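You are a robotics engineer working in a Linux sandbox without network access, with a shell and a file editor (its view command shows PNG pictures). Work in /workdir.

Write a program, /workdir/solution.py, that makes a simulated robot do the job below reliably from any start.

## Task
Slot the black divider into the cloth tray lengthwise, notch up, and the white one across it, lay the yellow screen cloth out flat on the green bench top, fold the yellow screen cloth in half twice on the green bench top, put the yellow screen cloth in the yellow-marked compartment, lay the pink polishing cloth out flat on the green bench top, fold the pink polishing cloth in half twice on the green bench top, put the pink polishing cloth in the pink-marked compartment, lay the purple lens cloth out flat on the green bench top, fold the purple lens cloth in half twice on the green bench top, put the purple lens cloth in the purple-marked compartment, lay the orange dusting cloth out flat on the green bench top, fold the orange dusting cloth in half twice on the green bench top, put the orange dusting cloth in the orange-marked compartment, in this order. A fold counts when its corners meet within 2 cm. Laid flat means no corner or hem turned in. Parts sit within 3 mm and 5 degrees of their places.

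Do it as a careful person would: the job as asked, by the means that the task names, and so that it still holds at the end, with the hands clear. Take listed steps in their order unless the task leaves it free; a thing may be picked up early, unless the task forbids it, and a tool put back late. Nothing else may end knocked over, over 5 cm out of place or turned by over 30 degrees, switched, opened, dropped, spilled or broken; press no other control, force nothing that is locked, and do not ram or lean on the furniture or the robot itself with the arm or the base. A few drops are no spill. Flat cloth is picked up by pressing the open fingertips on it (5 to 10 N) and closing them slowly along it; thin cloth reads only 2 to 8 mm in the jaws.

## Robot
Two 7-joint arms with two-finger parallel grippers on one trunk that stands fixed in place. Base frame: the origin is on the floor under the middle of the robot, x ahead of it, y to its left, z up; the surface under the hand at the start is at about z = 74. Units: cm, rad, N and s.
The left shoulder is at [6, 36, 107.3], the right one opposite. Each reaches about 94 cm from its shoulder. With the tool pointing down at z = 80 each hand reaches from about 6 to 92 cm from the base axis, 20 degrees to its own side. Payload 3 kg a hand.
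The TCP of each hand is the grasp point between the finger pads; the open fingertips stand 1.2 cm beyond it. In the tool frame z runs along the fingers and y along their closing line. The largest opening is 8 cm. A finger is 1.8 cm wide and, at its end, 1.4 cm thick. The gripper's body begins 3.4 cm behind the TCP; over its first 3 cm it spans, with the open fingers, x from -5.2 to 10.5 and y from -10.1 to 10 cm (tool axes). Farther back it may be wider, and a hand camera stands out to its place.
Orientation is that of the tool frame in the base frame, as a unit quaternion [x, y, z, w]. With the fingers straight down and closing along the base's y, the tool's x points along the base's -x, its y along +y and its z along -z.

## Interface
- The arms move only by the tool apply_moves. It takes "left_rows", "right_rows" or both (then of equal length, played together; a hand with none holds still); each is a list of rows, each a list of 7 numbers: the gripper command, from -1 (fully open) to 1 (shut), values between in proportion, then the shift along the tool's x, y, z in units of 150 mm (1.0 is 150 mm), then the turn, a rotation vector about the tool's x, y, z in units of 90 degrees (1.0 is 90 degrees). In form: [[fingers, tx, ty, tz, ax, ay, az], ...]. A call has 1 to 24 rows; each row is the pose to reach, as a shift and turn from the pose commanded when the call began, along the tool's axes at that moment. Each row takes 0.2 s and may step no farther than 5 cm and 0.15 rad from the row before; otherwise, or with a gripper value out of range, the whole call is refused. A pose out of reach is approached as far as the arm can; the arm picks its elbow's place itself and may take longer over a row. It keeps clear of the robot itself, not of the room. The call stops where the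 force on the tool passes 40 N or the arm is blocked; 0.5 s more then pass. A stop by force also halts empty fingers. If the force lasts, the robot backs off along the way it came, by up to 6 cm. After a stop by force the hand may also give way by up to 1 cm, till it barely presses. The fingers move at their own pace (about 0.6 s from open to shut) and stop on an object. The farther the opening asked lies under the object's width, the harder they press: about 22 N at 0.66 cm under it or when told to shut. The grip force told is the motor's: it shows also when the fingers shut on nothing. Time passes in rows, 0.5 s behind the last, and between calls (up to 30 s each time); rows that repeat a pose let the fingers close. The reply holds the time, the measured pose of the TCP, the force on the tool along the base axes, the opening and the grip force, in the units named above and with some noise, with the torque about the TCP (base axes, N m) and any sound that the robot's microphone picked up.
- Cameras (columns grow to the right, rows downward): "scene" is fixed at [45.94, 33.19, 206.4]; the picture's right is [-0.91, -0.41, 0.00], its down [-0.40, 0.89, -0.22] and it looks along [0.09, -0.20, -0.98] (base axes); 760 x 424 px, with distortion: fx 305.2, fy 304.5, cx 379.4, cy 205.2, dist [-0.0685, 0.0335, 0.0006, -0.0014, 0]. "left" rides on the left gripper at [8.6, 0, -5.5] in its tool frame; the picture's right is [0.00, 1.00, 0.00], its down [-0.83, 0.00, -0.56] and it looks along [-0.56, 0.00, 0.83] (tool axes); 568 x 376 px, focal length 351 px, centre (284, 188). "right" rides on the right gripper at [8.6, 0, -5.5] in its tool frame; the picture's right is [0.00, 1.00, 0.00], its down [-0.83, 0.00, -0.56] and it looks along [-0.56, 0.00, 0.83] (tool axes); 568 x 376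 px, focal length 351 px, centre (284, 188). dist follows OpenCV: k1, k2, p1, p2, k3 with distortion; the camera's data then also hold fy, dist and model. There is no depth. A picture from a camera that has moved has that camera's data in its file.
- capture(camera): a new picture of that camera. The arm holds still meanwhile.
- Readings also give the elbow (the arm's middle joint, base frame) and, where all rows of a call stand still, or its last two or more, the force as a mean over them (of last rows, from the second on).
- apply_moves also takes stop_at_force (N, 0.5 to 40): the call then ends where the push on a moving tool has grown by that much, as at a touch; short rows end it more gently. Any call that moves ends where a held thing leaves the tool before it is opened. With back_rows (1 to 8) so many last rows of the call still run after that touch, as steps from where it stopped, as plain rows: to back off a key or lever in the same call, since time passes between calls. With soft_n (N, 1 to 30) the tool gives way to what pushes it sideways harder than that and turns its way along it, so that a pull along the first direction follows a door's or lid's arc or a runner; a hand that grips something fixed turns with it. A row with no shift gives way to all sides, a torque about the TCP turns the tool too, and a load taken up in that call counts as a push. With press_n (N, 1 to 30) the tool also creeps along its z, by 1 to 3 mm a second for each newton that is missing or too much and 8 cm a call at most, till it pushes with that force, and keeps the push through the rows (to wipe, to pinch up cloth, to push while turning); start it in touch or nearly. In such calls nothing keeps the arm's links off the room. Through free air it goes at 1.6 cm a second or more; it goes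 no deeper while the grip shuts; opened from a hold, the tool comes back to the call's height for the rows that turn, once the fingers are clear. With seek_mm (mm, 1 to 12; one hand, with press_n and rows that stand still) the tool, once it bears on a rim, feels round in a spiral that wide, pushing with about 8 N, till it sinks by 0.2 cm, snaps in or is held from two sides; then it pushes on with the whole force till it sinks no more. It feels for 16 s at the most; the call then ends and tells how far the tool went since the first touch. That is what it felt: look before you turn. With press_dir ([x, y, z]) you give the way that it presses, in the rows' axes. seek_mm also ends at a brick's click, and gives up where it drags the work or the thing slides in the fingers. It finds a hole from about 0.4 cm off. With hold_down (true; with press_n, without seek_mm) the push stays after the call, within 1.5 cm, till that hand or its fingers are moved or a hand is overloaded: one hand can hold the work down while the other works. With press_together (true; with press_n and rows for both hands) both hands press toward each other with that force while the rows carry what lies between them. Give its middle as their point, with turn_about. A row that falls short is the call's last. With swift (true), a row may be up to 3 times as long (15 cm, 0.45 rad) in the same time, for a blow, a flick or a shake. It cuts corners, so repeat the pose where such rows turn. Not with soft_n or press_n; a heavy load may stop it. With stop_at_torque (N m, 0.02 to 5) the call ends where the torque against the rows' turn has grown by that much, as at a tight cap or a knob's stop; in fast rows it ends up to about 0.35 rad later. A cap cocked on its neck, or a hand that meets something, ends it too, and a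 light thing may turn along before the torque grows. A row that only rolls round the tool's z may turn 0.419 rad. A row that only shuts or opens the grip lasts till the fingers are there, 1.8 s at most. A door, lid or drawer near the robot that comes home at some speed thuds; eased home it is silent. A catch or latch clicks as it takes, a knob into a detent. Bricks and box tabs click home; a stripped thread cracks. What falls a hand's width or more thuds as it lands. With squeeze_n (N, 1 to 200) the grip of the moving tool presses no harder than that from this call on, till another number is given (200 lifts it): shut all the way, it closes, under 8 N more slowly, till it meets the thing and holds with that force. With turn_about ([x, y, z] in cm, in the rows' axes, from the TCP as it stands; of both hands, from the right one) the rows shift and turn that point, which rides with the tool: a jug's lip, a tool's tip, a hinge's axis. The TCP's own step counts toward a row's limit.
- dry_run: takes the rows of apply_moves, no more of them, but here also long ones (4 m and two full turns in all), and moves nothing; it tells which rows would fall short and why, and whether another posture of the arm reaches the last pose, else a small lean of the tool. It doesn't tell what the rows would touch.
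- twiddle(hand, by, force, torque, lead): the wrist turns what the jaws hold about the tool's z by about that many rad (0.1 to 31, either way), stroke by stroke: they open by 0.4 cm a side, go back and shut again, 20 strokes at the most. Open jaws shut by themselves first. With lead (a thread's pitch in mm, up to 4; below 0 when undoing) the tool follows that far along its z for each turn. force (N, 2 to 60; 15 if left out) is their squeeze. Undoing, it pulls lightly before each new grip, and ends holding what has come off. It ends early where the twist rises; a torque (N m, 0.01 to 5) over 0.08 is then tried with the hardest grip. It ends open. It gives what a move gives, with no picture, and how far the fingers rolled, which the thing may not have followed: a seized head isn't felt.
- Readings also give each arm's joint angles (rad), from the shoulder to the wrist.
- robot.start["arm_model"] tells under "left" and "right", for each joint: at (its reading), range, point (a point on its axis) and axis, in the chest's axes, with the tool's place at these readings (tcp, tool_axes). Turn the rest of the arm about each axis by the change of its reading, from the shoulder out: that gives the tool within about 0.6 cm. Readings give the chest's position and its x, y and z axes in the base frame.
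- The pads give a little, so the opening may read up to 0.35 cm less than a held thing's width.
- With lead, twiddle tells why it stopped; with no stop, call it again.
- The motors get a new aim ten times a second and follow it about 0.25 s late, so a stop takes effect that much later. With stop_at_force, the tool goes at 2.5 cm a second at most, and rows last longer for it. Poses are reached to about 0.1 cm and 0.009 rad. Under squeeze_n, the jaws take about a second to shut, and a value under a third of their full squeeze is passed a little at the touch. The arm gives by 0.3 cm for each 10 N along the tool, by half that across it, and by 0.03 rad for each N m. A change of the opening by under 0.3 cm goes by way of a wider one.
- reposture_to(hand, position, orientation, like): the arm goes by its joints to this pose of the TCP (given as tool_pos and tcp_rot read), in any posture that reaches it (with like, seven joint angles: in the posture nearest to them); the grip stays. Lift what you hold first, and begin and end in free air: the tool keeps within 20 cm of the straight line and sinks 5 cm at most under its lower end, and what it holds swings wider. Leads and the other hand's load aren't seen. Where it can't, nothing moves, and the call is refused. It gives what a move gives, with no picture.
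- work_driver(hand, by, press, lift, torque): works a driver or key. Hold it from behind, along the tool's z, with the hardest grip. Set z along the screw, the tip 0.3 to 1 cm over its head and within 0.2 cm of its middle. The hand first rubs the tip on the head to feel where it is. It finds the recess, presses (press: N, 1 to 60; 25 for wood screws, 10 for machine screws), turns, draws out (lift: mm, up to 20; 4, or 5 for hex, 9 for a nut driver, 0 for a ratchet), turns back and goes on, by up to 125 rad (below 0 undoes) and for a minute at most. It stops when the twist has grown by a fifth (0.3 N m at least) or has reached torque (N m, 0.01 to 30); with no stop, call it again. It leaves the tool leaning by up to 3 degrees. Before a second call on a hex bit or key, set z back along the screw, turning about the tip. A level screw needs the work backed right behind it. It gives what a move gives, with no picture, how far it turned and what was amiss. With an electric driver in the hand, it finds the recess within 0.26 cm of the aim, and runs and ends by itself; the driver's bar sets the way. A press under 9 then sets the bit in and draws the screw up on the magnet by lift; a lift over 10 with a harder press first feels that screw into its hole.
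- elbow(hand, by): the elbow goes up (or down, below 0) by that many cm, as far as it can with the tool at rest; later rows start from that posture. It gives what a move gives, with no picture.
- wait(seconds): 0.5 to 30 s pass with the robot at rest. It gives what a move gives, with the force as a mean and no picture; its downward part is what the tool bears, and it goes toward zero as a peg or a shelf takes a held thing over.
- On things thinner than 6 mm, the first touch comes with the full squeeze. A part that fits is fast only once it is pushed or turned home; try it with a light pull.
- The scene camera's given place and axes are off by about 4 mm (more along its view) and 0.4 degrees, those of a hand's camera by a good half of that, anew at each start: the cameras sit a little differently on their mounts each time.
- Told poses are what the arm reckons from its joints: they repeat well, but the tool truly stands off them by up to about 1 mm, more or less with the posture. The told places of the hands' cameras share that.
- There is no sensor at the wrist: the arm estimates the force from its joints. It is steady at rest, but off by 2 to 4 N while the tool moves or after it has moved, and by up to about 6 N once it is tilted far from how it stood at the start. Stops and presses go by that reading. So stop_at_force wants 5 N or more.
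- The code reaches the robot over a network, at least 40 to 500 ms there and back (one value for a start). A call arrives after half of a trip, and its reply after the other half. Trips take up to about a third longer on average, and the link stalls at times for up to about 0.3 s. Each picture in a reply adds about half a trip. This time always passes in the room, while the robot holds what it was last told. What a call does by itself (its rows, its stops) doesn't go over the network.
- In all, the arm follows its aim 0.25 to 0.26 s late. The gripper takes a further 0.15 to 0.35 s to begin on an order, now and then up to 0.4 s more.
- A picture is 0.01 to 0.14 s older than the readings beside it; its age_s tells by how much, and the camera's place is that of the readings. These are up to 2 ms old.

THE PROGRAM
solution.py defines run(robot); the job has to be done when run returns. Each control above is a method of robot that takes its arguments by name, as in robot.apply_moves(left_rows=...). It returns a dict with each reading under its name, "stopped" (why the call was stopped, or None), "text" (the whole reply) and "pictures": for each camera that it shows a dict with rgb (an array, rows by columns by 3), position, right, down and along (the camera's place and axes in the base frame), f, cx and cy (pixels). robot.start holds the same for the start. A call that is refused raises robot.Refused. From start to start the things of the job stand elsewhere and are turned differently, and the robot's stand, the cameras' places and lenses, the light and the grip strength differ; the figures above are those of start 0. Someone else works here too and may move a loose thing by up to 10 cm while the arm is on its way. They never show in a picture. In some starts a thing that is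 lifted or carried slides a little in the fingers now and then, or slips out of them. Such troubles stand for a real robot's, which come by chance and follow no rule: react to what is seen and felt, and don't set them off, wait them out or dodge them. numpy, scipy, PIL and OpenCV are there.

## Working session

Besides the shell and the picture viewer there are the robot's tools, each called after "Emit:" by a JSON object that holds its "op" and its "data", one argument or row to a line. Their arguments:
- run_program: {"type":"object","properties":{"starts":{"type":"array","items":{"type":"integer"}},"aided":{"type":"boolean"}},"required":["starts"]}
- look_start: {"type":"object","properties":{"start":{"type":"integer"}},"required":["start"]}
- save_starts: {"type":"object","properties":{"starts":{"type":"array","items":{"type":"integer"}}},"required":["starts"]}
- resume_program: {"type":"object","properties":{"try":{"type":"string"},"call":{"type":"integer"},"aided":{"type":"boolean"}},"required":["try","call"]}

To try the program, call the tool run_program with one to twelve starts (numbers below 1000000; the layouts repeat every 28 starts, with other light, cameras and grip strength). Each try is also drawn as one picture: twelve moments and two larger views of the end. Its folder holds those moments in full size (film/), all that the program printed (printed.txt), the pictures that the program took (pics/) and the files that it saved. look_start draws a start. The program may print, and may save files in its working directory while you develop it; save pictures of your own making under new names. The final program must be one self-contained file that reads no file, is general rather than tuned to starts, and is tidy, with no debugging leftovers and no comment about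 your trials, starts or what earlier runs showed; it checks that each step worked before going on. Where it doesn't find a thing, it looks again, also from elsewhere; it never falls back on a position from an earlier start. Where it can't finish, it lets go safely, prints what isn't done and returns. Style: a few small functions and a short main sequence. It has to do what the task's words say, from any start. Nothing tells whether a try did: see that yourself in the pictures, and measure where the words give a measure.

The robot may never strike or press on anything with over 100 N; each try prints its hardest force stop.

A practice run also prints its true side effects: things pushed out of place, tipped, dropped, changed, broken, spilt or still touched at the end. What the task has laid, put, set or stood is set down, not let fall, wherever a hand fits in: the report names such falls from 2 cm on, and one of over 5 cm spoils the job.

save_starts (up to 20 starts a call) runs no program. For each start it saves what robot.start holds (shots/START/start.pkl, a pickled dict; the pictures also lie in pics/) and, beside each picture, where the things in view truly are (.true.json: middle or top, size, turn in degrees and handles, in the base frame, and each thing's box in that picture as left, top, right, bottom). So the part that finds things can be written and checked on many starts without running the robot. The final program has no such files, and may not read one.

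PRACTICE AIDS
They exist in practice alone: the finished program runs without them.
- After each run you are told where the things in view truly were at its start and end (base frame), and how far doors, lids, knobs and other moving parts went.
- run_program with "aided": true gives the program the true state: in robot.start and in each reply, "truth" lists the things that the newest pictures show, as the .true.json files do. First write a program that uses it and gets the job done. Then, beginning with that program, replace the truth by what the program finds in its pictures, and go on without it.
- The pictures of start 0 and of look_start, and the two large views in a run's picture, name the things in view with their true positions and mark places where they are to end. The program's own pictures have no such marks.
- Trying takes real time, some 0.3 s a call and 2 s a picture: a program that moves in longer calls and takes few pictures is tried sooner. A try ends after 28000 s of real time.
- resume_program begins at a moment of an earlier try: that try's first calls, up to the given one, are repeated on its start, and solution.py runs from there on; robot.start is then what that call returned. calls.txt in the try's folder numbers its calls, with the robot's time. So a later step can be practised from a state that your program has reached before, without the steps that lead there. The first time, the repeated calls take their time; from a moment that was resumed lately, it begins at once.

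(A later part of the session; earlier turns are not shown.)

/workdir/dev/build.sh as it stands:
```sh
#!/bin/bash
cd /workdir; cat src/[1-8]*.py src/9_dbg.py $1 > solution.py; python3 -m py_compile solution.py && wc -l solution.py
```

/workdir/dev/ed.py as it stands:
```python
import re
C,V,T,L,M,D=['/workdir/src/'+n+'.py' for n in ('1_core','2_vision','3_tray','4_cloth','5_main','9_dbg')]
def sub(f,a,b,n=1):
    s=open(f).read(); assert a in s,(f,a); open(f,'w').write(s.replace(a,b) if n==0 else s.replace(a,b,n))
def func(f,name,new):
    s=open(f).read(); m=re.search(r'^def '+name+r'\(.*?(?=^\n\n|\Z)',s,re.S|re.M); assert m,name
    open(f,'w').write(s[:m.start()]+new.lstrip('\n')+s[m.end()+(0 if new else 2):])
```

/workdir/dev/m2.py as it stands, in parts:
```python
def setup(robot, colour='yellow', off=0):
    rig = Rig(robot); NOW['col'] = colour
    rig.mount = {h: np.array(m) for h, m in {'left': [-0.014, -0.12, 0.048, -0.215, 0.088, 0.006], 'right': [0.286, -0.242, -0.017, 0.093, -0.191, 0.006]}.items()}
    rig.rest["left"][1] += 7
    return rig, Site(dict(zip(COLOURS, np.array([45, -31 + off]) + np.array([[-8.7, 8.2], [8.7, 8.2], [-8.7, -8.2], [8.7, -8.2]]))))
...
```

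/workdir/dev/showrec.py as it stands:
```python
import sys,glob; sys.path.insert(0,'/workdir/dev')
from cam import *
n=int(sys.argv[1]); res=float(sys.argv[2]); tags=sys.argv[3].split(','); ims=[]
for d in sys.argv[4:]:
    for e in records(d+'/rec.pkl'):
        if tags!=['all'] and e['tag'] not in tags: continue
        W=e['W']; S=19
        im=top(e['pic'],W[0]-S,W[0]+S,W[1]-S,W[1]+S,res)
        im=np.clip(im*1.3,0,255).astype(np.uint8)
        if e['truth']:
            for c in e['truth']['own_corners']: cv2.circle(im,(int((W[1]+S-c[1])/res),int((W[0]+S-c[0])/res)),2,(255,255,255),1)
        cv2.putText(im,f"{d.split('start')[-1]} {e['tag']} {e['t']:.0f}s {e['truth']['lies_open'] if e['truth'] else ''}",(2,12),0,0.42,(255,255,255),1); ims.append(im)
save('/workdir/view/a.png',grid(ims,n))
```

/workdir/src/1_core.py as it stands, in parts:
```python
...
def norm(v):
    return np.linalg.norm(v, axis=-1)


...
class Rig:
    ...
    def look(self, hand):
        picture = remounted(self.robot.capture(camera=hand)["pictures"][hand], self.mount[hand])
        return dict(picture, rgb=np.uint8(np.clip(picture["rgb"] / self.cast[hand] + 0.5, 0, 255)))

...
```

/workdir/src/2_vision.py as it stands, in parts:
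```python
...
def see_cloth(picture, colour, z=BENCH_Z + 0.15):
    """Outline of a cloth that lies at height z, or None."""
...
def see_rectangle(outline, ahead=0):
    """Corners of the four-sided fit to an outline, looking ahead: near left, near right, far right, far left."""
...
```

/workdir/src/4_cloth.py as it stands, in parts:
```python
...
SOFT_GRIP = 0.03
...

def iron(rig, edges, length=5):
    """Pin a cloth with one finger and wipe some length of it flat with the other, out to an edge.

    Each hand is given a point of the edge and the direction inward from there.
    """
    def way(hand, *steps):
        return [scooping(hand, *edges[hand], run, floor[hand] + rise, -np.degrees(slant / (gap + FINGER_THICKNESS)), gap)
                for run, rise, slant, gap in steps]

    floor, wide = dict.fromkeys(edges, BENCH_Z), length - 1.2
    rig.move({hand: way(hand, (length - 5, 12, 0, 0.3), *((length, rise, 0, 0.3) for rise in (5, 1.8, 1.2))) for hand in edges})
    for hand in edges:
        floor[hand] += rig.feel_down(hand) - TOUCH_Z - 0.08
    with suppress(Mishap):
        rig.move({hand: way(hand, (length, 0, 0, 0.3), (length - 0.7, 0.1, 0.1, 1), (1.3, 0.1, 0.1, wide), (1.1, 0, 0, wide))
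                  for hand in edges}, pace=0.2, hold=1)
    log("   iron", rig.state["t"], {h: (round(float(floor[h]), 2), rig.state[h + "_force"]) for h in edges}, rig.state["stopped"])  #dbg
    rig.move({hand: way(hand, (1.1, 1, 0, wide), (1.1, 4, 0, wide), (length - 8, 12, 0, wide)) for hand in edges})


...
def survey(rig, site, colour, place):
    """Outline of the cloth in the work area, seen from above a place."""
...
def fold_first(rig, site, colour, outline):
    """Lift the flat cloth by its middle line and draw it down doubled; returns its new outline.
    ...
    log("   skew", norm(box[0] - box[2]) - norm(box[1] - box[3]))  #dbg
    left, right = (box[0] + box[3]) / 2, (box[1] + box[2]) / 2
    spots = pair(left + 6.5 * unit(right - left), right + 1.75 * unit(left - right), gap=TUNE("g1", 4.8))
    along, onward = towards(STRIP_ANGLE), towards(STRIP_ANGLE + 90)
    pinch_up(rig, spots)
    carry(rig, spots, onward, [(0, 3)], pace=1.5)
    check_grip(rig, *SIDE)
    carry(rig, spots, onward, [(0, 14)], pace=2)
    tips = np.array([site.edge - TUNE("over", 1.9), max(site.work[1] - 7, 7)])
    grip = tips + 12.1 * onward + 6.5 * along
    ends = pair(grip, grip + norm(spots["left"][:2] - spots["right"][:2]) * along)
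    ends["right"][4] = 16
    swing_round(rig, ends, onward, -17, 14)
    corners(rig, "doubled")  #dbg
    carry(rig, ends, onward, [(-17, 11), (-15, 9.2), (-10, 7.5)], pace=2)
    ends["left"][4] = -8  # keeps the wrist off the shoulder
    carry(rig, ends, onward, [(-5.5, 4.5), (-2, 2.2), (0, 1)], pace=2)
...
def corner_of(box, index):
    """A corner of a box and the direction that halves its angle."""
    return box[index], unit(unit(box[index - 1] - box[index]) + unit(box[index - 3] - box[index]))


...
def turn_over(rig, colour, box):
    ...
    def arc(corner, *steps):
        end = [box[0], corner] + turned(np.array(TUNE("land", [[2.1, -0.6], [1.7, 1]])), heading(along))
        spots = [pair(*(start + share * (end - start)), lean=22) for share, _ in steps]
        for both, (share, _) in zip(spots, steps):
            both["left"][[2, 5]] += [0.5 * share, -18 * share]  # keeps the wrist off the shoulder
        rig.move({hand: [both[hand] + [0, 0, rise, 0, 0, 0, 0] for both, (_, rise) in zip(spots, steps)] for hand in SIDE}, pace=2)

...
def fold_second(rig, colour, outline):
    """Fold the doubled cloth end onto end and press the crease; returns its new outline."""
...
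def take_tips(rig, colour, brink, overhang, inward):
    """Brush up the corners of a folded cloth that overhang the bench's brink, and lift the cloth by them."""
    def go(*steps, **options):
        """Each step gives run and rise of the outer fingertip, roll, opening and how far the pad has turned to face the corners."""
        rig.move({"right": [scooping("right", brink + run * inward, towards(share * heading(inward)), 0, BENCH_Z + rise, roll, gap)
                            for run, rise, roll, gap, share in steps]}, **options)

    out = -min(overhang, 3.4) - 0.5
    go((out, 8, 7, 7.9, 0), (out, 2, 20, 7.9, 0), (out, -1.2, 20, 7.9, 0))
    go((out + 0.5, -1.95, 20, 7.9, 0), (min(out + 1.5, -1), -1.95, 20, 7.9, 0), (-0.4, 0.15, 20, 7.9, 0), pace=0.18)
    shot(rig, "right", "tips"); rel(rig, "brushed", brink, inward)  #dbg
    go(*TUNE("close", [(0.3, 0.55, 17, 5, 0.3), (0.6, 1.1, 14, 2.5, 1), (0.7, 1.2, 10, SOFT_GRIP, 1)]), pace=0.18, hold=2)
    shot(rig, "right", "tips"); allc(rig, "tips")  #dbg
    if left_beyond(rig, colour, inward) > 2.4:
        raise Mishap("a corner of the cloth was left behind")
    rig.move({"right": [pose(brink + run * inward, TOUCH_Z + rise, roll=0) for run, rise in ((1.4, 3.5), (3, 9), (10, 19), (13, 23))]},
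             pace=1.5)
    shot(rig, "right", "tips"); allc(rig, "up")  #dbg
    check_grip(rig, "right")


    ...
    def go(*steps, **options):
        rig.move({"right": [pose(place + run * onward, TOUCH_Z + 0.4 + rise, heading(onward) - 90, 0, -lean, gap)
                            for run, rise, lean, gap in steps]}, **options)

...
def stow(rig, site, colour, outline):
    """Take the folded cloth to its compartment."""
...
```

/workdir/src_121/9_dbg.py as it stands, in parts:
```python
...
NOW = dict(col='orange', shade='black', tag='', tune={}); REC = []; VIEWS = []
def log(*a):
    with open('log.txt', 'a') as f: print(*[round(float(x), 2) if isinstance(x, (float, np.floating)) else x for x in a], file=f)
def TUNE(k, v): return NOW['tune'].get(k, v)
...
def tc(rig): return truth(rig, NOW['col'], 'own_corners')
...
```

```bash
cd /workdir; for d in runs/124_start{180,182,184,189,185,187,190,186}; do echo $d; grep -E "skew|rel (strip|scooped|pinched|land|opened|ironed|folded)|end moved|beyond" $d/log.txt | sed 's/   rel//; s/, /,/g'; done; cat dev/shear.py
```

```text
runs/124_start180
   skew -1.12
 strip [[-1.1,0.4,0.5],[-0.3,0.1,0.8],[-24.9,0.1,0.5],[-26.1,0.3,-0.1]] 25.8
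   beyond -0.2
 scooped [[-4.5,1.2,2.4],[-4.6,0.8,3.1],[-24.9,0.1,0.5],[-26.1,0.3,-0.1]] 21.7
 pinched [[-1.3,-10.7,2.6],[-1.4,-11.4,3.1],[-22.3,-12.7,0.5],[-23.4,-12.7,0.1]] 22.4
   end moved [2.1,-1.2]
 land [[3.9,0.4,2.2],[3.8,-0.3,2.7],[3.1,-1.1,0.3],[2.1,-1.0,0.1]] 3.2
 opened [[2.7,-0.4,0.7],[1.4,-1.2,0.0],[3.2,-1.1,0.4],[2.1,-1.0,0.1]] 1.9
 ironed [[0.4,0.0,-0.2],[0.9,-1.0,-0.2],[3.1,-1.1,0.4],[2.1,-1.0,0.1]] 3.0
 ironed [[0.2,-0.1,-0.3],[0.7,-1.1,-0.4],[3.1,-1.1,0.4],[2.1,-1.0,0.1]] 3.2
 folded [[0.1,-0.1,-0.3],[0.6,-1.1,-0.5],[3.1,-1.1,0.4],[2.1,-1.0,0.1]] 3.3
   beyond -1.0
runs/124_start182
   skew -0.01
 strip [[-0.2,0.1,0.1],[0.1,0.0,1.1],[-24.6,-0.1,0.4],[-25.0,-0.0,0.2]] 25.0
   beyond -1.21
 scooped [[-4.3,0.3,1.8],[-4.4,-0.1,2.1],[-24.6,-0.1,0.4],[-25.0,-0.0,0.2]] 20.7
 pinched [[-1.1,-10.8,1.9],[-1.1,-11.4,2.1],[-24.1,-11.3,0.4],[-24.5,-11.2,0.2]] 23.4
   end moved [0.4,0.0]
 land [[2.3,0.9,1.4],[2.3,0.3,1.6],[-0.5,0.3,0.4],[-0.3,0.2,0.2]] 3.1
 opened [[0.9,0.3,1.5],[-1.6,0.9,-0.8],[-0.7,0.3,0.3],[-0.3,0.1,0.1]] 3.4
 ironed [[0.4,0.3,1.3],[-1.6,0.9,-1.1],[-0.7,0.3,0.2],[-0.3,0.1,0.1]] 3.2
 ironed [[-0.1,-0.0,1.2],[-1.4,0.5,-1.3],[-0.7,0.3,0.1],[-0.3,0.2,0.0]] 2.9
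 folded [[-0.2,0.0,1.1],[-1.4,0.5,-1.3],[-0.7,0.3,0.1],[-0.3,0.1,0.0]] 2.7
   beyond -1.19
runs/124_start184
   skew -0.72
 strip [[-0.7,0.1,0.1],[0.1,0.1,0.4],[-25.2,-0.3,0.2],[-25.8,0.3,0.2]] 25.9
   beyond -0.45
 scooped [[-4.5,0.5,2.0],[-4.5,0.3,2.7],[-25.1,-0.4,0.2],[-25.8,0.3,0.2]] 21.5
 pinched [[-1.7,-10.5,2.1],[-1.6,-10.9,2.7],[-24.4,-11.7,0.2],[-25.3,-11.2,0.2]] 23.8
   end moved [1.0,-0.1]
 land [[2.9,1.2,1.7],[2.9,0.8,2.4],[0.8,0.1,0.3],[0.5,0.4,0.2]] 3.3
 opened [[3.8,2.1,2.3],[-1.5,2.4,-0.8],[0.7,0.2,0.2],[0.5,0.4,0.1]] 6.1
 ironed [[-2.3,1.8,0.3],[-1.3,2.5,-1.4],[0.7,0.2,0.2],[0.5,0.4,0.1]] 3.5
 ironed [[-2.6,1.6,-0.9],[-1.0,2.3,-2.2],[0.7,0.2,0.1],[0.5,0.4,-0.1]] 3.7
 folded [[-2.6,1.7,-0.7],[-1.1,2.3,-2.1],[0.7,0.2,0.1],[0.5,0.4,-0.1]] 3.8
   beyond -1.36
runs/124_start189
   skew 0.31
 strip [[-0.4,-0.1,0.1],[-0.1,-0.2,0.3],[-24.7,-0.5,0.4],[-25.6,-0.1,0.1]] 25.5
   beyond -0.23
 scooped [[-4.5,0.4,2.1],[-4.5,-0.1,2.4],[-24.6,-0.4,0.3],[-25.6,-0.1,0.1]] 21.2
 pinched [[-1.3,-10.9,2.3],[-1.3,-11.4,2.4],[-23.9,-11.6,0.3],[-24.8,-11.3,0.1]] 23.7
   end moved [0.6,-0.0]
 land [[2.6,0.7,1.7],[2.4,0.2,1.8],[0.7,0.2,0.5],[0.3,0.2,0.1]] 2.8
 opened [[0.6,0.6,0.9],[-1.0,1.1,-0.7],[0.7,0.0,0.4],[0.3,0.2,0.1]] 2.2
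 ironed [[-0.4,0.5,0.7],[-1.3,1.1,-0.8],[0.7,0.0,0.4],[0.3,0.2,0.1]] 2.5
 ironed [[-0.6,-0.1,0.7],[-1.2,0.7,-0.9],[0.7,0.0,0.3],[0.3,0.2,0.1]] 2.3
 folded [[0.3,-0.1,0.8],[-1.3,0.6,-0.8],[0.8,-0.0,0.3],[0.3,0.1,0.1]] 2.4
runs/124_start185
   skew 0.37
 strip [[-0.0,0.1,0.1],[-0.3,0.3,0.4],[-24.9,-0.1,0.0],[-24.6,0.4,-0.6]] 24.9
   beyond -0.18
 scooped [[-4.5,0.3,2.1],[-4.6,0.5,2.5],[-24.9,-0.1,0.0],[-24.6,0.4,-0.6]] 20.5
 pinched [[-1.7,-11.0,2.3],[-1.8,-10.9,2.8],[-24.8,-11.4,0.0],[-24.6,-11.0,-0.6]] 23.2
   end moved [0.2,0.0]
 land [[2.1,0.6,1.8],[2.0,0.7,2.4],[-0.6,0.5,0.3],[0.2,0.7,-0.5]] 3.5
 opened [[0.4,0.4,0.6],[-0.4,0.7,1.1],[-0.8,0.6,-0.2],[0.3,0.6,-0.6]] 1.8
 ironed [[-0.6,0.4,0.7],[-0.6,0.6,0.5],[-0.8,0.6,0.0],[0.3,0.6,-0.5]] 1.5
 ironed [[-1.3,0.3,0.5],[-0.8,0.4,0.3],[-0.7,0.5,0.0],[0.3,0.6,-0.5]] 1.9
 folded [[-0.3,-0.2,0.6],[-0.7,0.3,0.6],[-0.6,0.4,0.0],[0.3,0.5,-0.3]] 1.3
   beyond -0.83
runs/124_start187
   skew -0.2
 strip [[0.1,0.4,0.1],[-0.4,0.2,0.3],[-25.1,0.1,0.1],[-25.0,1.1,-0.8]] 25.2
   beyond -0.2
 scooped [[-4.5,1.4,1.7],[-4.5,0.6,2.3],[-25.1,0.1,0.1],[-25.0,1.1,-0.8]] 20.7
 pinched [[-1.8,-10.1,2.4],[-1.8,-11.0,2.6],[-24.8,-11.3,0.2],[-24.9,-10.6,-0.8]] 23.3
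   end moved [0.6,-0.0]
 land [[2.4,1.8,1.7],[2.4,0.8,2.0],[0.4,0.3,0.6],[0.4,1.1,-0.7]] 3.4
 opened [[1.6,0.8,0.6],[0.5,0.6,0.2],[0.3,0.4,0.0],[0.4,1.1,-0.7]] 1.8
 ironed [[0.7,1.0,0.5],[0.2,0.8,0.2],[0.2,0.4,0.0],[0.4,1.1,-0.8]] 1.3
 ironed [[0.1,0.8,0.3],[0.1,0.6,0.1],[0.2,0.4,-0.1],[0.4,1.1,-0.8]] 1.2
 folded [[0.5,0.6,0.4],[0.1,0.6,0.1],[0.2,0.4,-0.1],[0.4,1.1,-0.8]] 1.3
   beyond -0.67
runs/124_start190
   skew 0.27
 strip [[0.2,-0.1,0.1],[-0.0,-0.2,0.3],[-24.8,-0.5,0.5],[-24.6,-0.2,0.3]] 25.0
   beyond -0.13
 scooped [[-4.4,0.5,2.0],[-4.5,0.1,2.3],[-24.8,-0.5,0.5],[-24.6,-0.2,0.3]] 20.5
 pinched [[-1.5,-10.7,2.2],[-1.6,-11.2,2.3],[-24.6,-11.9,0.5],[-24.4,-11.5,0.3]] 23.2
   end moved [-0.1,-0.0]
 land [[1.7,1.0,1.5],[1.6,0.4,1.7],[-0.2,-0.2,0.3],[0.3,0.0,0.1]] 2.6
 opened [[0.5,0.4,0.7],[-0.3,0.2,0.8],[-0.2,-0.2,0.2],[0.3,0.0,0.1]] 1.1
 ironed [[-0.7,0.2,0.7],[-0.8,0.3,0.6],[-0.2,-0.2,0.2],[0.3,0.0,0.0]] 1.2
 ironed [[-0.9,0.1,0.7],[-0.9,0.2,0.5],[-0.2,-0.2,0.2],[0.3,0.0,0.0]] 1.4
 folded [[-0.1,0.1,0.7],[-0.4,0.1,0.6],[0.0,-0.3,0.2],[0.5,-0.0,0.1]] 1.0
   beyond -0.35
runs/124_start186
   skew -1.43
 strip [[-0.8,0.1,0.1],[0.1,0.1,0.5],[-24.4,-0.5,0.6],[-25.7,0.1,-0.1]] 25.8
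   beyond -1.09
 scooped [[-3.5,0.9,0.5],[-4.5,-0.1,2.6],[-24.3,-0.4,0.6],[-25.7,0.1,-0.1]] 22.3
 pinched [[-1.2,-10.7,0.1],[-1.5,-11.4,2.4],[-24.0,-11.6,0.6],[-25.4,-11.0,-0.1]] 24.2
   end moved [0.6,-0.0]
 land [[11.9,7.5,1.1],[2.4,0.2,1.9],[1.0,0.2,0.5],[0.1,0.5,0.0]] 13.8
 opened [[11.8,7.7,1.3],[1.1,-0.4,0.3],[0.9,0.2,0.2],[0.1,0.5,-0.1]] 13.8
 ironed [[12.1,7.8,1.4],[0.4,-0.7,0.3],[0.7,0.1,0.2],[0.1,0.5,-0.1]] 14.5
 ironed [[9.7,9.8,1.3],[0.2,-0.9,0.2],[0.7,0.1,0.2],[0.1,0.5,-0.1]] 14.4
 folded [[10.1,9.7,1.4],[-0.4,-0.7,-0.3],[0.6,0.2,0.0],[0.1,0.5,-0.2]] 14.9
   beyond -0.57
import glob,re,sys,numpy as np
np.set_printoptions(precision=1,suppress=True,linewidth=200,sign=' ')
for d in sorted(sum([glob.glob(f'runs/{a}_*') for a in sys.argv[1:]],[])):
    try: L=open(d+'/log.txt').read().split('\n')
    except Exception: continue
    R={}
    for l in L:
        m=re.match(r'   rel ([a-z ]+) (\[\[.*\]\]) ([0-9.]+)',l)
        if m:
            R[m[1]]=(np.array(eval(m[2])),m[3])
            if m[1]=='folded' and 'strip' in R and 'land' in R:
                s,a,f=R['strip'][0],R['land'][0],R['folded'][0]; w=R.get('wiped',R.get('opened',R['folded']))[0]
                print(d[5:],'strip far %5.1f near %5.1f'%(s[1,0]-s[0,0],s[2,0]-s[3,0]),'| land: ib shift %5.1f grip dz %4.1f ob %4.1f'%(a[2,0]-a[3,0]-s[2,0]+s[3,0],a[1,2]-a[0,2],a[3,0]-s[3,0]-25),'| top-grip',w[:2,0]-a[1,0],f[:2,0]-a[1,0],'| side',f[:3,1]-f[3,1],R['folded'][1])
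```

```bash
cd /workdir; grep -h "scoop 1\|scoop 2\|scoop 3\|scoop 4\|scoop 5" runs/124_start186/log.txt | tail -2; cat dev/zoomrec.py; python3 dev/zoomrec.py 4 0.05 f2:1,in:0 runs/124_start{180,182,185,186,187,190}
```

```text
   scoop 152.2 {'left': (74.18, 0.17), 'right': (74.06, 0.24)}
   scoop 277.1 {'right': (74.09, 0.2)}
import sys,glob; sys.path.insert(0,'/workdir/dev')
from cam import *
# usage: zoomrec ncols res 'f2:0,f2:1,in:0' dirs  (n-th record of a tag within each attempt)
n=int(sys.argv[1]); res=float(sys.argv[2]); tags=sys.argv[3].split(','); ims=[]
for d in sys.argv[4:]:
    last=None;k=0
    for e in records(d+'/rec.pkl'):
        k=k+1 if e['tag']==last else 0; last=e['tag']
        if f"{last}:{k}" not in tags: continue
        W=e['W']; S=10.5 if last!='f1' else 16
        r=res*S/10.5
        im=top(e['pic'],W[0]-S,W[0]+S,W[1]-S,W[1]+S,r); im=cv2.resize(im,(int(21/res),)*2)
        im=im.astype(np.float32); im=im+1.5*(im-cv2.GaussianBlur(im,(0,0),4))
        im=np.clip(im*1.2,0,255).astype(np.uint8)
        if e['truth']:
            for c in e['truth']['own_corners']: cv2.circle(im,(int((W[1]+S-c[1])/r),int((W[0]+S-c[0])/r)),2,(255,255,255),1)
        cv2.putText(im,f"{d.split('start')[-1]} {e['tag']} {e['t']:.0f}s",(2,12),0,0.42,(255,255,255),1); ims.append(im)
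save('/workdir/view/a.png',grid(ims,n))
```

View /workdir/view/a.png

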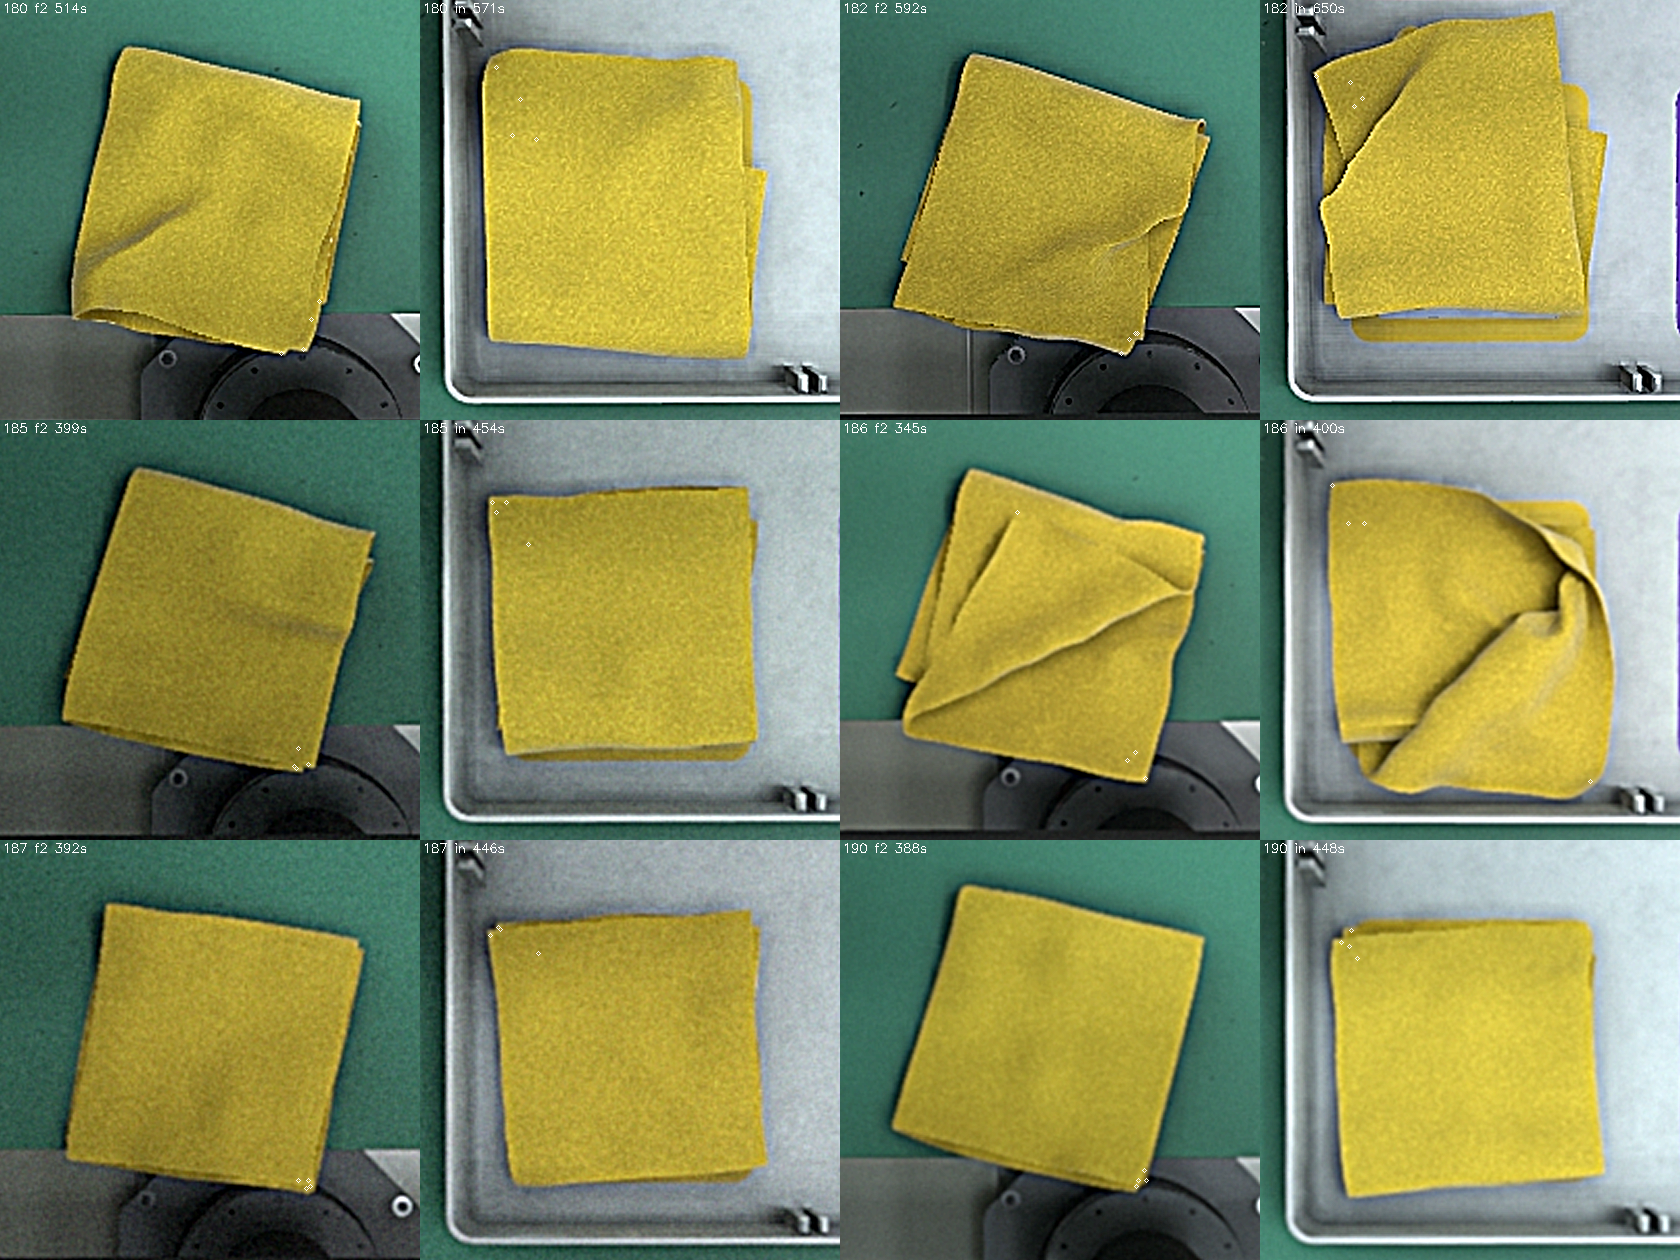

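```bash
cd /workdir; cp -r src src_124; cat dev/v.sh; cat dev/r16.py; cat dev/setup32.py; cat dev/two.sh; cat dev/clf.py; cat dev/gather.py
```

```text
#!/bin/bash
# dev/v.sh setupNN rN "dict(...)"
cd /workdir; (cat dev/$1.py dev/$2.py; echo "V = $3") > dev/m2.py; bash dev/build.sh dev/m2.py
def run(robot):
  try:
    rig, site = setup(robot); colour = 'yellow'; NOW['tune'].update(V)
    site.edge = 23.1; outline = see_cloth(rig.look('left'), colour); NOW['tag'] = 'lay'
    if V.get('iron'): outline = smooth_out(rig, site, colour, outline); misshape(outline, 25, 25)
    if cv2.contourArea(outline) > 450:
        outline = fold_first(rig, site, colour, outline)
        if V.get('feel1'):
            rig.move({"left": [pose(site.work + 22 * LEFTWARD, BENCH_Z + 30, pitch=0)]})
            layers_missing(rig, see_rectangle(outline, STRIP_ANGLE), 1)
    outline = fold_second(rig, colour, outline)
    if V.get('laps'): rig.move({"left": [pose(site.work + 22 * LEFTWARD, BENCH_Z + 30, pitch=0)]})
    for lap in V.get('laps', []):
        NOW['tune']['lap'] = lap; layers_missing(rig, see_rectangle(outline, STRIP_ANGLE), 1)
    stow(rig, site, colour, outline)
  except Exception: log(traceback.format_exc()[-300:])
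def setup(robot, colour='yellow', off=0):
    rig = Rig(robot); NOW['col'] = colour
    rig.mount = {h: np.array(m) for h, m in {'left': [-0.014, -0.12, 0.048, -0.215, 0.088, 0.006], 'right': [0.286, -0.242, -0.017, 0.093, -0.191, 0.006]}.items()}
    rig.rest["left"][1] += 7
    return rig, Site(dict(zip(COLOURS, np.array([45, -31 + off]) + np.array([[-8.7, 8.2], [8.7, 8.2], [-8.7, -8.2], [8.7, -8.2]]))))
#!/bin/bash
# newest resume: log, surveys in one row, shots under them
cd /workdir; python3 - <<'P'
import sys,glob,os,cv2,numpy as np
d=sorted(glob.glob('runs/*'))[-1]; rows=[]
print(''.join(l[:170].rstrip()+'\n' for l in open(d+'/log.txt') if 'elbow' not in l and 'marks' not in l),end='')
if os.path.exists(d+'/rec.pkl'): os.system(f'python3 dev/showrec.py 9 0.17 all {d}'); im=cv2.imread('view/a.png'); rows.append(im[:,im.any(axis=(0,2))])
ims=[cv2.imread(f) for f in sorted(glob.glob(d+'/x_*.png'))]
for k in range(0,len(ims),6):
    h=max(i.shape[0] for i in ims[k:k+6]); rows.append(np.hstack([cv2.copyMakeBorder(i,0,h-i.shape[0],0,0,0) for i in ims[k:k+6]]))
w=max(i.shape[1] for i in rows); cv2.imwrite('view/a.png',np.vstack([cv2.copyMakeBorder(i,0,0,0,w-i.shape[1],0) for i in rows]))
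P
date
exec(open('dev/gather.py').read())
import sys
R=[];last=None
for d,out in cache.items():
    if int(d[5:8])<int(sys.argv[1]): continue
    for a in out:
        A=cv2.contourArea(a['o'])
        if a['tag'] in('f2','in') and A<230:
            c=a['c']; g=norm(c[:,None]-c).max(); gh=norm((c[:,None]-c)[...,:2]).max()
            if last is not None and np.abs(c-last).max()<0.15: continue
            last=c; box=see_rectangle(a['o']); k=np.argmin(norm(box-c[:,:2].mean(0))); box=np.roll(box,-k,0); o=a['o']
            L=[]
            for j in (1,3):
                u=unit(box[j]-box[0]); v=turned(u,90)*np.sign(turned(u,90)@(box[4-j]-box[0])); q=(o-box[0])
                L.append(np.ptp((q@u)[q@v<4]))
            blunt=max(-depth_in(o,x) for x in box); rag=max(abs(depth_in(np.float32(box),x)) for x in o)
            w=sorted(cv2.minAreaRect(o)[1])
            R.append([g,gh,a['tag']=='in',A,max(L),min(L),np.hypot(*np.maximum(np.array(L)-12.3,0)),blunt,rag,*w,-depth_in(o,box[0]),-depth_in(o,box[1]),-depth_in(o,box[3]),int(d[5:8]),int(d.split('start')[1]),a['t']])
R=np.array(R); np.set_printoptions(precision=2,suppress=True,linewidth=200)
for t in (0,1):
    Q=R[(R[:,2]==t)&(R[:,0]<5)]; print(t,len(Q),np.corrcoef(Q[:,[1,*range(3,14)]].T)[0])
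    if len(sys.argv)>2:
        for r in Q[np.argsort(Q[:,1])]: print('%.1f %.1f | A%d L %.1f %.1f e %.2f | b %.2f r %.2f | %.1f %.1f | %.1f %.1f %.1f | %d %d %d'%(*r[:2],*r[3:]))
exec(open('dev/ld.py').read())
import glob,pickle,os
cache=pickle.load(open('/tmp/gather.pkl','rb')) if os.path.exists('/tmp/gather.pkl') else {}
for d in sorted(glob.glob('runs/*')):
    if d in cache or int(d[5:8])<85 or not os.path.exists(d+'/rec.pkl'): continue
    f=open(d+'/rec.pkl','rb'); out=[]
    while True:
        try: r=pickle.load(f)
        except Exception: break
        if not isinstance(r,dict) or not r.get('truth'): continue
        p=dict(r['pic'],rgb=cv2.imdecode(r['pic']['rgb'],1))
        z={'lay':74.15,'in':74.8}.get(r['tag'],74.3)
        o=see_cloth(p,r['col'],z)
        if o is not None: out.append(dict(tag=r['tag'],t=r['t'],col=r['col'],o=o,c=np.array(r['truth']['own_corners']),top=r['truth']['top_z'],open=r['truth']['lies_open']))
    cache[d]=out
pickle.dump(cache,open('/tmp/gather.pkl','wb'))
```

```bash
cd /workdir; python3 - <<'P'
exec(open('/workdir/dev/ed.py').read())
sub(L,'def iron(rig, edges, length=5):','def iron(rig, edges, length=5, pull=0):')
sub(L,'    Each hand is given a point of the edge and the direction inward from there.\n','    Each hand is given a point of the edge and the direction inward from there. With a pull, the pin follows that far.\n')
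sub(L,'length - 1.2\n','length - 1.2 - pull\n')
sub(L,'TUNE("over", 1.9)','TUNE("over", 1.5)')
sub(L,'[[2.1, -0.6], [1.7, 1]]','[[2.3, -0.6], [2.1, 0.8]]')
sub(L,'''    out = -min(overhang, 3.4) - 0.5
''','''    out, spare = -min(overhang, 3.4) - 0.5, np.clip(overhang - 2.3, 0, 1.2)
''')
sub(L,'''(min(out + 1.5, -1), -1.95, 20, 7.9, 0), (-0.4, 0.15, 20, 7.9, 0), pace=0.18)''','''(-1.1 - spare / 4, -1.95, 20, 7.9, 0), (-0.4, 0.15, 20, 7.9, 0), pace=0.18)''')
sub(L,'''    go(*TUNE("close", [(0.3, 0.55, 17, 5, 0.3), (0.6, 1.1, 14, 2.5, 1), (0.7, 1.2, 10, SOFT_GRIP, 1)]), pace=0.18, hold=2)''',
'''    closing = np.array([(0.3, 0.55, 17, 5, 0.3), (0.6, 1.1, 14, 2.5, 1), (0.7, 1.2, 10, SOFT_GRIP, 1)])
    go(*closing + [-spare / 2, spare, 0, 0, 0], pace=0.18, hold=2)''')
P
cat > dev/r17.py <<'P'
def sk(rig, tag):
    rig.look('left'); t = tc(rig)
    if t:
        c = np.array(t['own_corners'])[:, :2]; b = np.array([c[np.argmin(norm(c - x))] for x in NOW['box']]); log('  SKEW', tag, norm(b[0] - b[2]), norm(b[1] - b[3]), norm(b - np.roll(b, -1, 0)), t['top_z'])
def run(robot):
  try:
    rig, site = setup(robot); colour = 'yellow'; NOW['tune'].update(V)
    site.edge = 23.1; outline = see_cloth(rig.look('left'), colour); NOW['tag'] = 'lay'
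    box = NOW['box'] = see_rectangle(outline); sk(rig, 'start')
    for a, b, pull in V['pulls']:
        iron(rig, {"left": corner_of(box, a), "right": corner_of(box, b)}, 5, pull)
        outline = survey(rig, site, colour, site.work); box = see_rectangle(outline); sk(rig, (a, b, pull, round(float(norm(box[0] - box[2]) - norm(box[1] - box[3])), 2)))
    outline = fold_first(rig, site, colour, outline)
    outline = fold_second(rig, colour, outline)
    stow(rig, site, colour, outline)
  except Exception: log(traceback.format_exc()[-300:])
P
bash dev/v.sh setup32 r17 "dict(f1=2,f2=3,to='orange',pulls=[(3,1,0),(0,2,0),(3,1,0.5),(0,2,0.5),(0,2,0.3)])"
```

```text
1446 solution.py
```

Emit:
{"op": "resume_program", "data": {
  "try": "081_start32",
  "call": 128,
  "aided": true
}}

```text
start 32: the program ran to its end; ended at 575 s after 126 calls; force stops 0; side effects: none; picture: runs/125_start32/film.png
truly, at the start (base frame, cm): black divider middle [68.6, 5.7, 76.5], turned -80.0 degrees; white divider middle [73.8, 6.6, 76.5], turned -80.0 degrees; yellow screen cloth middle [35.2, 27.4, 75.7], its own corners [[38.9, 26.5, 74.1], [34.3, 35.1, 74.1], [31.3, 21.8, 74.6], [36.6, 16.1, 74.2]], 22% lying open; green bench top top [63.0, 2.5, 74.0], turned 90.0 degrees; yellow-marked compartment top [36.3, -22.8, 74.4], turned -90.0 degrees; pink polishing cloth middle [37.8, 51.6, 75.8], its own corners [[39.9, 44.9, 74.1], [32.3, 53.0, 74.1], [33.4, 63.5, 74.1], [42.4, 48.2, 74.2]], 38% lying open; pink-marked compartment top [53.7, -22.8, 74.4], turned -90.0 degrees; purple lens cloth middle [59.2, 52.7, 75.5], its own corners [[61.9, 57.5, 74.1], [56.0, 63.1, 74.1], [49.4, 58.6, 75.8], [58.7, 49.1, 74.1]], 38% lying open; purple-marked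 compartment top [36.3, -39.2, 74.4], turned -90.0 degrees; orange dusting cloth middle [64.5, 19.1, 77.4], its own corners [[62.5, 12.9, 74.9], [57.1, 19.4, 74.1], [61.9, 18.4, 78.7], [74.6, 16.9, 77.0]], 23% lying open; orange-marked compartment top [53.7, -39.2, 74.4], turned -90.0 degrees; divider stand middle [71.2, 6.1, 75.0], turned -80.0 degrees; cloth tray middle [45.0, -31.0, 76.0], turned -90.0 degrees
truly, at the end (base frame, cm): black divider middle [68.6, 5.7, 76.5], turned -80.0 degrees; white divider middle [73.8, 6.6, 76.5], turned -80.0 degrees; yellow screen cloth middle [53.3, -39.6, 74.9], its own corners [[58.6, -33.2, 75.0], [59.3, -33.7, 74.9], [59.1, -33.9, 74.6], [58.6, -34.4, 74.5]], 27% lying open; green bench top top [63.0, 2.5, 74.0], turned 90.0 degrees; yellow-marked compartment top [36.3, -22.8, 74.4], turned -90.0 degrees; pink polishing cloth middle [37.8, 51.6, 75.8], its own corners [[39.9, 44.9, 74.1], [32.3, 53.0, 74.1], [33.4, 63.5, 74.1], [42.4, 48.2, 74.2]], 38% lying open; pink-marked compartment top [53.7, -22.8, 74.4], turned -90.0 degrees; purple lens cloth middle [59.2, 52.7, 75.5], its own corners [[61.9, 57.5, 74.1], [56.0, 63.1, 74.1], [49.4, 58.6, 75.8], [58.7, 49.1, 74.1]], 38% lying open; purple-marked compartment top [36.3, -39.2, 74.4], turned -90.0 degrees; orange dusting cloth middle [84.3, 33.4, 76.1], its own corners [[79.6, 31.6, 74.1], [77.7, 32.6, 74.1], [78.4, 37.2, 74.2], [85.6, 31.7, 74.1]], 25% lying open; orange-marked compartment top [53.7, -39.2, 74.4], turned -90.0 degrees; cloth tray middle [45.0, -31.0, 76.0], turned -90.0 degrees; black test plug middle [68.4, -67.7, 74.5], turned -90.0 degrees; black lead middle [56.9, -71.7, 74.3]; divider stand middle [71.2, 6.1, 75.0], turned -80.0 degrees
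```

```bash
cd /workdir; bash dev/two.sh | grep -v "iron \|edge\|grips"
```

```text
  SKEW start 35.35 34.29 [24.11 24.02 25.16 25.24] 75.3
 survey yellow lay t 320.6 area 617 (1.0, 74.6) [24.5 24.7 25.3 25.4 35.3 35.4]
  SKEW (3, 1, 0, -0.4) 35.26 35.4 [24.72 24.55 25.36 25.32] 74.6
 survey yellow lay t 338.7 area 623 (1.0, 74.6) [24.8 25.  25.3 25.3 35.1 35.9]
  SKEW (0, 2, 0, 0.73) 35.89 35.12 [24.81 24.96 25.33 25.33] 74.6
 survey yellow lay t 359.3 area 619 (1.0, 74.5) [24.9 25.  25.1 25.2 35.  35.9]
  SKEW (3, 1, 0.5, -1.33) 35.04 35.89 [24.94 25.02 25.24 25.11] 74.5
 survey yellow lay t 379.8 area 618 (1.0, 74.8) [25.  25.1 25.2 25.2 35.1 36. ]
  SKEW (0, 2, 0.5, 0.75) 35.96 35.11 [25.02 25.15 25.22 25.14] 74.8
 survey yellow lay t 399.5 area 616 (1.0, 74.8) [24.9 25.1 25.2 25.2 35.  36. ]
  SKEW (0, 2, 0.3, 0.81) 36.03 34.97 [24.91 25.16 25.21 25.14] 74.8
   skew 0.81
   pinch 417.2 0 [75.43, 75.41] [(4.0, 0.21), (4.1, 0.26)]
   corners doubled [[44.4, -5.3, 77.4], [41.9, -8.1, 77.5], [20.5, -0.2, 76.5], [21.5, 2.5, 76.4]]
   !! 427.9 7.2 6.5 ['left : row 3 (row 3: the arm would meet the other arm; short by 0.7 cm and 0.017 rad)']
   !! 428.6 7.1 6.5 ['left : row 1 (row 1: the arm would meet the other arm; short by 0.6 cm and 0.017 rad)']
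   !! 429.4 7.1 6.6 ['left : row 1 (row 1: the arm would meet the other arm; short by 0.6 cm and 0.017 rad)']
   !! 436.9 4.5 3.3 ['left : row 2 (row 2: the arm would meet the other arm; short by 1.2 cm and 0.0 rad)']
   !! 437.7 1.5 0.1 ['left : row 1 (row 1: the arm would meet the other arm; short by 1.4 cm and 0.0 rad)']
 survey yellow f1 t 445.8 area 314 (0.51, 75.7) [ 0.6  0.8 24.7 24.8 25.1 25.2]
  shape [12.71 25.11 12.53 24.48] blunt 0.45 ragged 0.41
   tip at [21.91  8.24]
   rel strip [[0.1, 0.0, 0.1], [-0.3, -0.1, 0.5], [-25.1, -0.2, 0.9], [-25.0, -0.1, 0.1]] 25.2
   scoop 459.9 {'right': (74.02, 0.26)}
   beyond -0.35
   rel scooped [[-4.5, 0.4, 2.2], [-4.6, 0.4, 2.7], [-25.1, -0.2, 0.9], [-25.0, -0.1, 0.1]] 20.7
   rel back [[-1.8, 0.4, 2.4], [-1.8, 0.1, 2.9], [-25.1, -0.2, 0.8], [-25.0, -0.1, 0.0]] 23.4
   pinch 470.6 0 [75.44] [(2.0, 0.31)]
   rel pinched [[-1.3, -11.1, 2.4], [-1.4, -11.3, 2.8], [-24.6, -11.7, 0.7], [-24.6, -11.6, 0.0]] 23.4
   end moved [0.0, -0.0]
   rel land [[2.2, 0.6, 1.8], [2.2, 0.4, 2.5], [-0.1, 0.0, 0.5], [0.2, 0.1, 0.1]] 3.1
   rel opened [[0.5, 0.2, 1.3], [-0.1, 0.2, 1.1], [-0.1, 0.0, 0.3], [0.2, 0.1, 0.0]] 1.4
   rel ironed [[-0.2, 0.3, 0.9], [-0.3, 0.3, 0.6], [-0.1, 0.0, 0.2], [0.2, 0.1, 0.0]] 1.0
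   rel ironed [[-0.6, 0.1, 0.9], [-0.5, -0.0, 0.5], [-0.1, 0.0, 0.2], [0.2, 0.1, 0.0]] 1.2
 survey yellow f2 t 509.0 area 162 (0.27, 75.7) [0.4 0.4 0.5 0.8 0.9 1.2]
   pat [-0.2, -1.0, 5.4]
   pat [-1.1, -2.1, 6.8]
 survey yellow f2 t 523.2 area 162 (0.28, 75.6) [0.4 0.5 0.7 0.8 0.8 0.9]
   rel folded [[0.3, -0.2, 0.9], [-0.3, 0.1, 0.6], [-0.1, 0.0, 0.2], [0.2, 0.1, 0.0]] 0.9
  shape [12.58 13.01 12.66 12.74] blunt 0.35 ragged 0.30
 survey yellow f2 t 529.9 area 162 (0.28, 75.6) [0.4 0.5 0.7 0.8 0.8 0.9]
   rel pushed [[0.4, -0.5, 0.9], [0.1, 0.1, 0.6], [0.2, -0.1, 0.2], [0.5, -0.3, 0.0]] 0.9
   overhang 1.8
   rel brushed [[-1.1, -0.6, 2.1], [-1.2, -0.1, 2.1], [-1.2, -0.2, 1.7], [-0.9, -0.2, 1.1]] 1.1
    tips 0.44 [[0.7, -0.2, -1.6], [0.1, -0.0, -1.6], [0.4, -0.0, -0.9], [0.5, 0.1, 0.1]]
   beyond -0.27
    up 0.42 [[0.7, -0.1, -1.6], [0.2, -0.0, -1.6], [0.4, 0.1, -0.9], [0.5, 0.1, 0.1]]
   rel drape [[3.9, 1.0, 4.4], [4.0, -0.2, 4.3], [4.2, 0.1, 3.7], [4.2, 0.2, 2.7]] 1.9
   rel let go [[7.6, 0.8, 0.9], [7.8, -0.1, 0.9], [7.6, -0.1, 0.6], [6.8, -0.1, 0.5]] 1.3
 survey yellow in t 574.7 area 159 (0.27, 76.4) [0.4 0.7 0.9 0.9 1.1 1.3]
   rel stowed [[7.7, 0.8, 1.0], [7.8, -0.1, 0.9], [7.6, -0.1, 0.6], [6.8, -0.1, 0.5]] 1.3
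  shape [12.56 12.42 12.7  12.86] blunt 0.76 ragged 0.60
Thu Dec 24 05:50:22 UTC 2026
```

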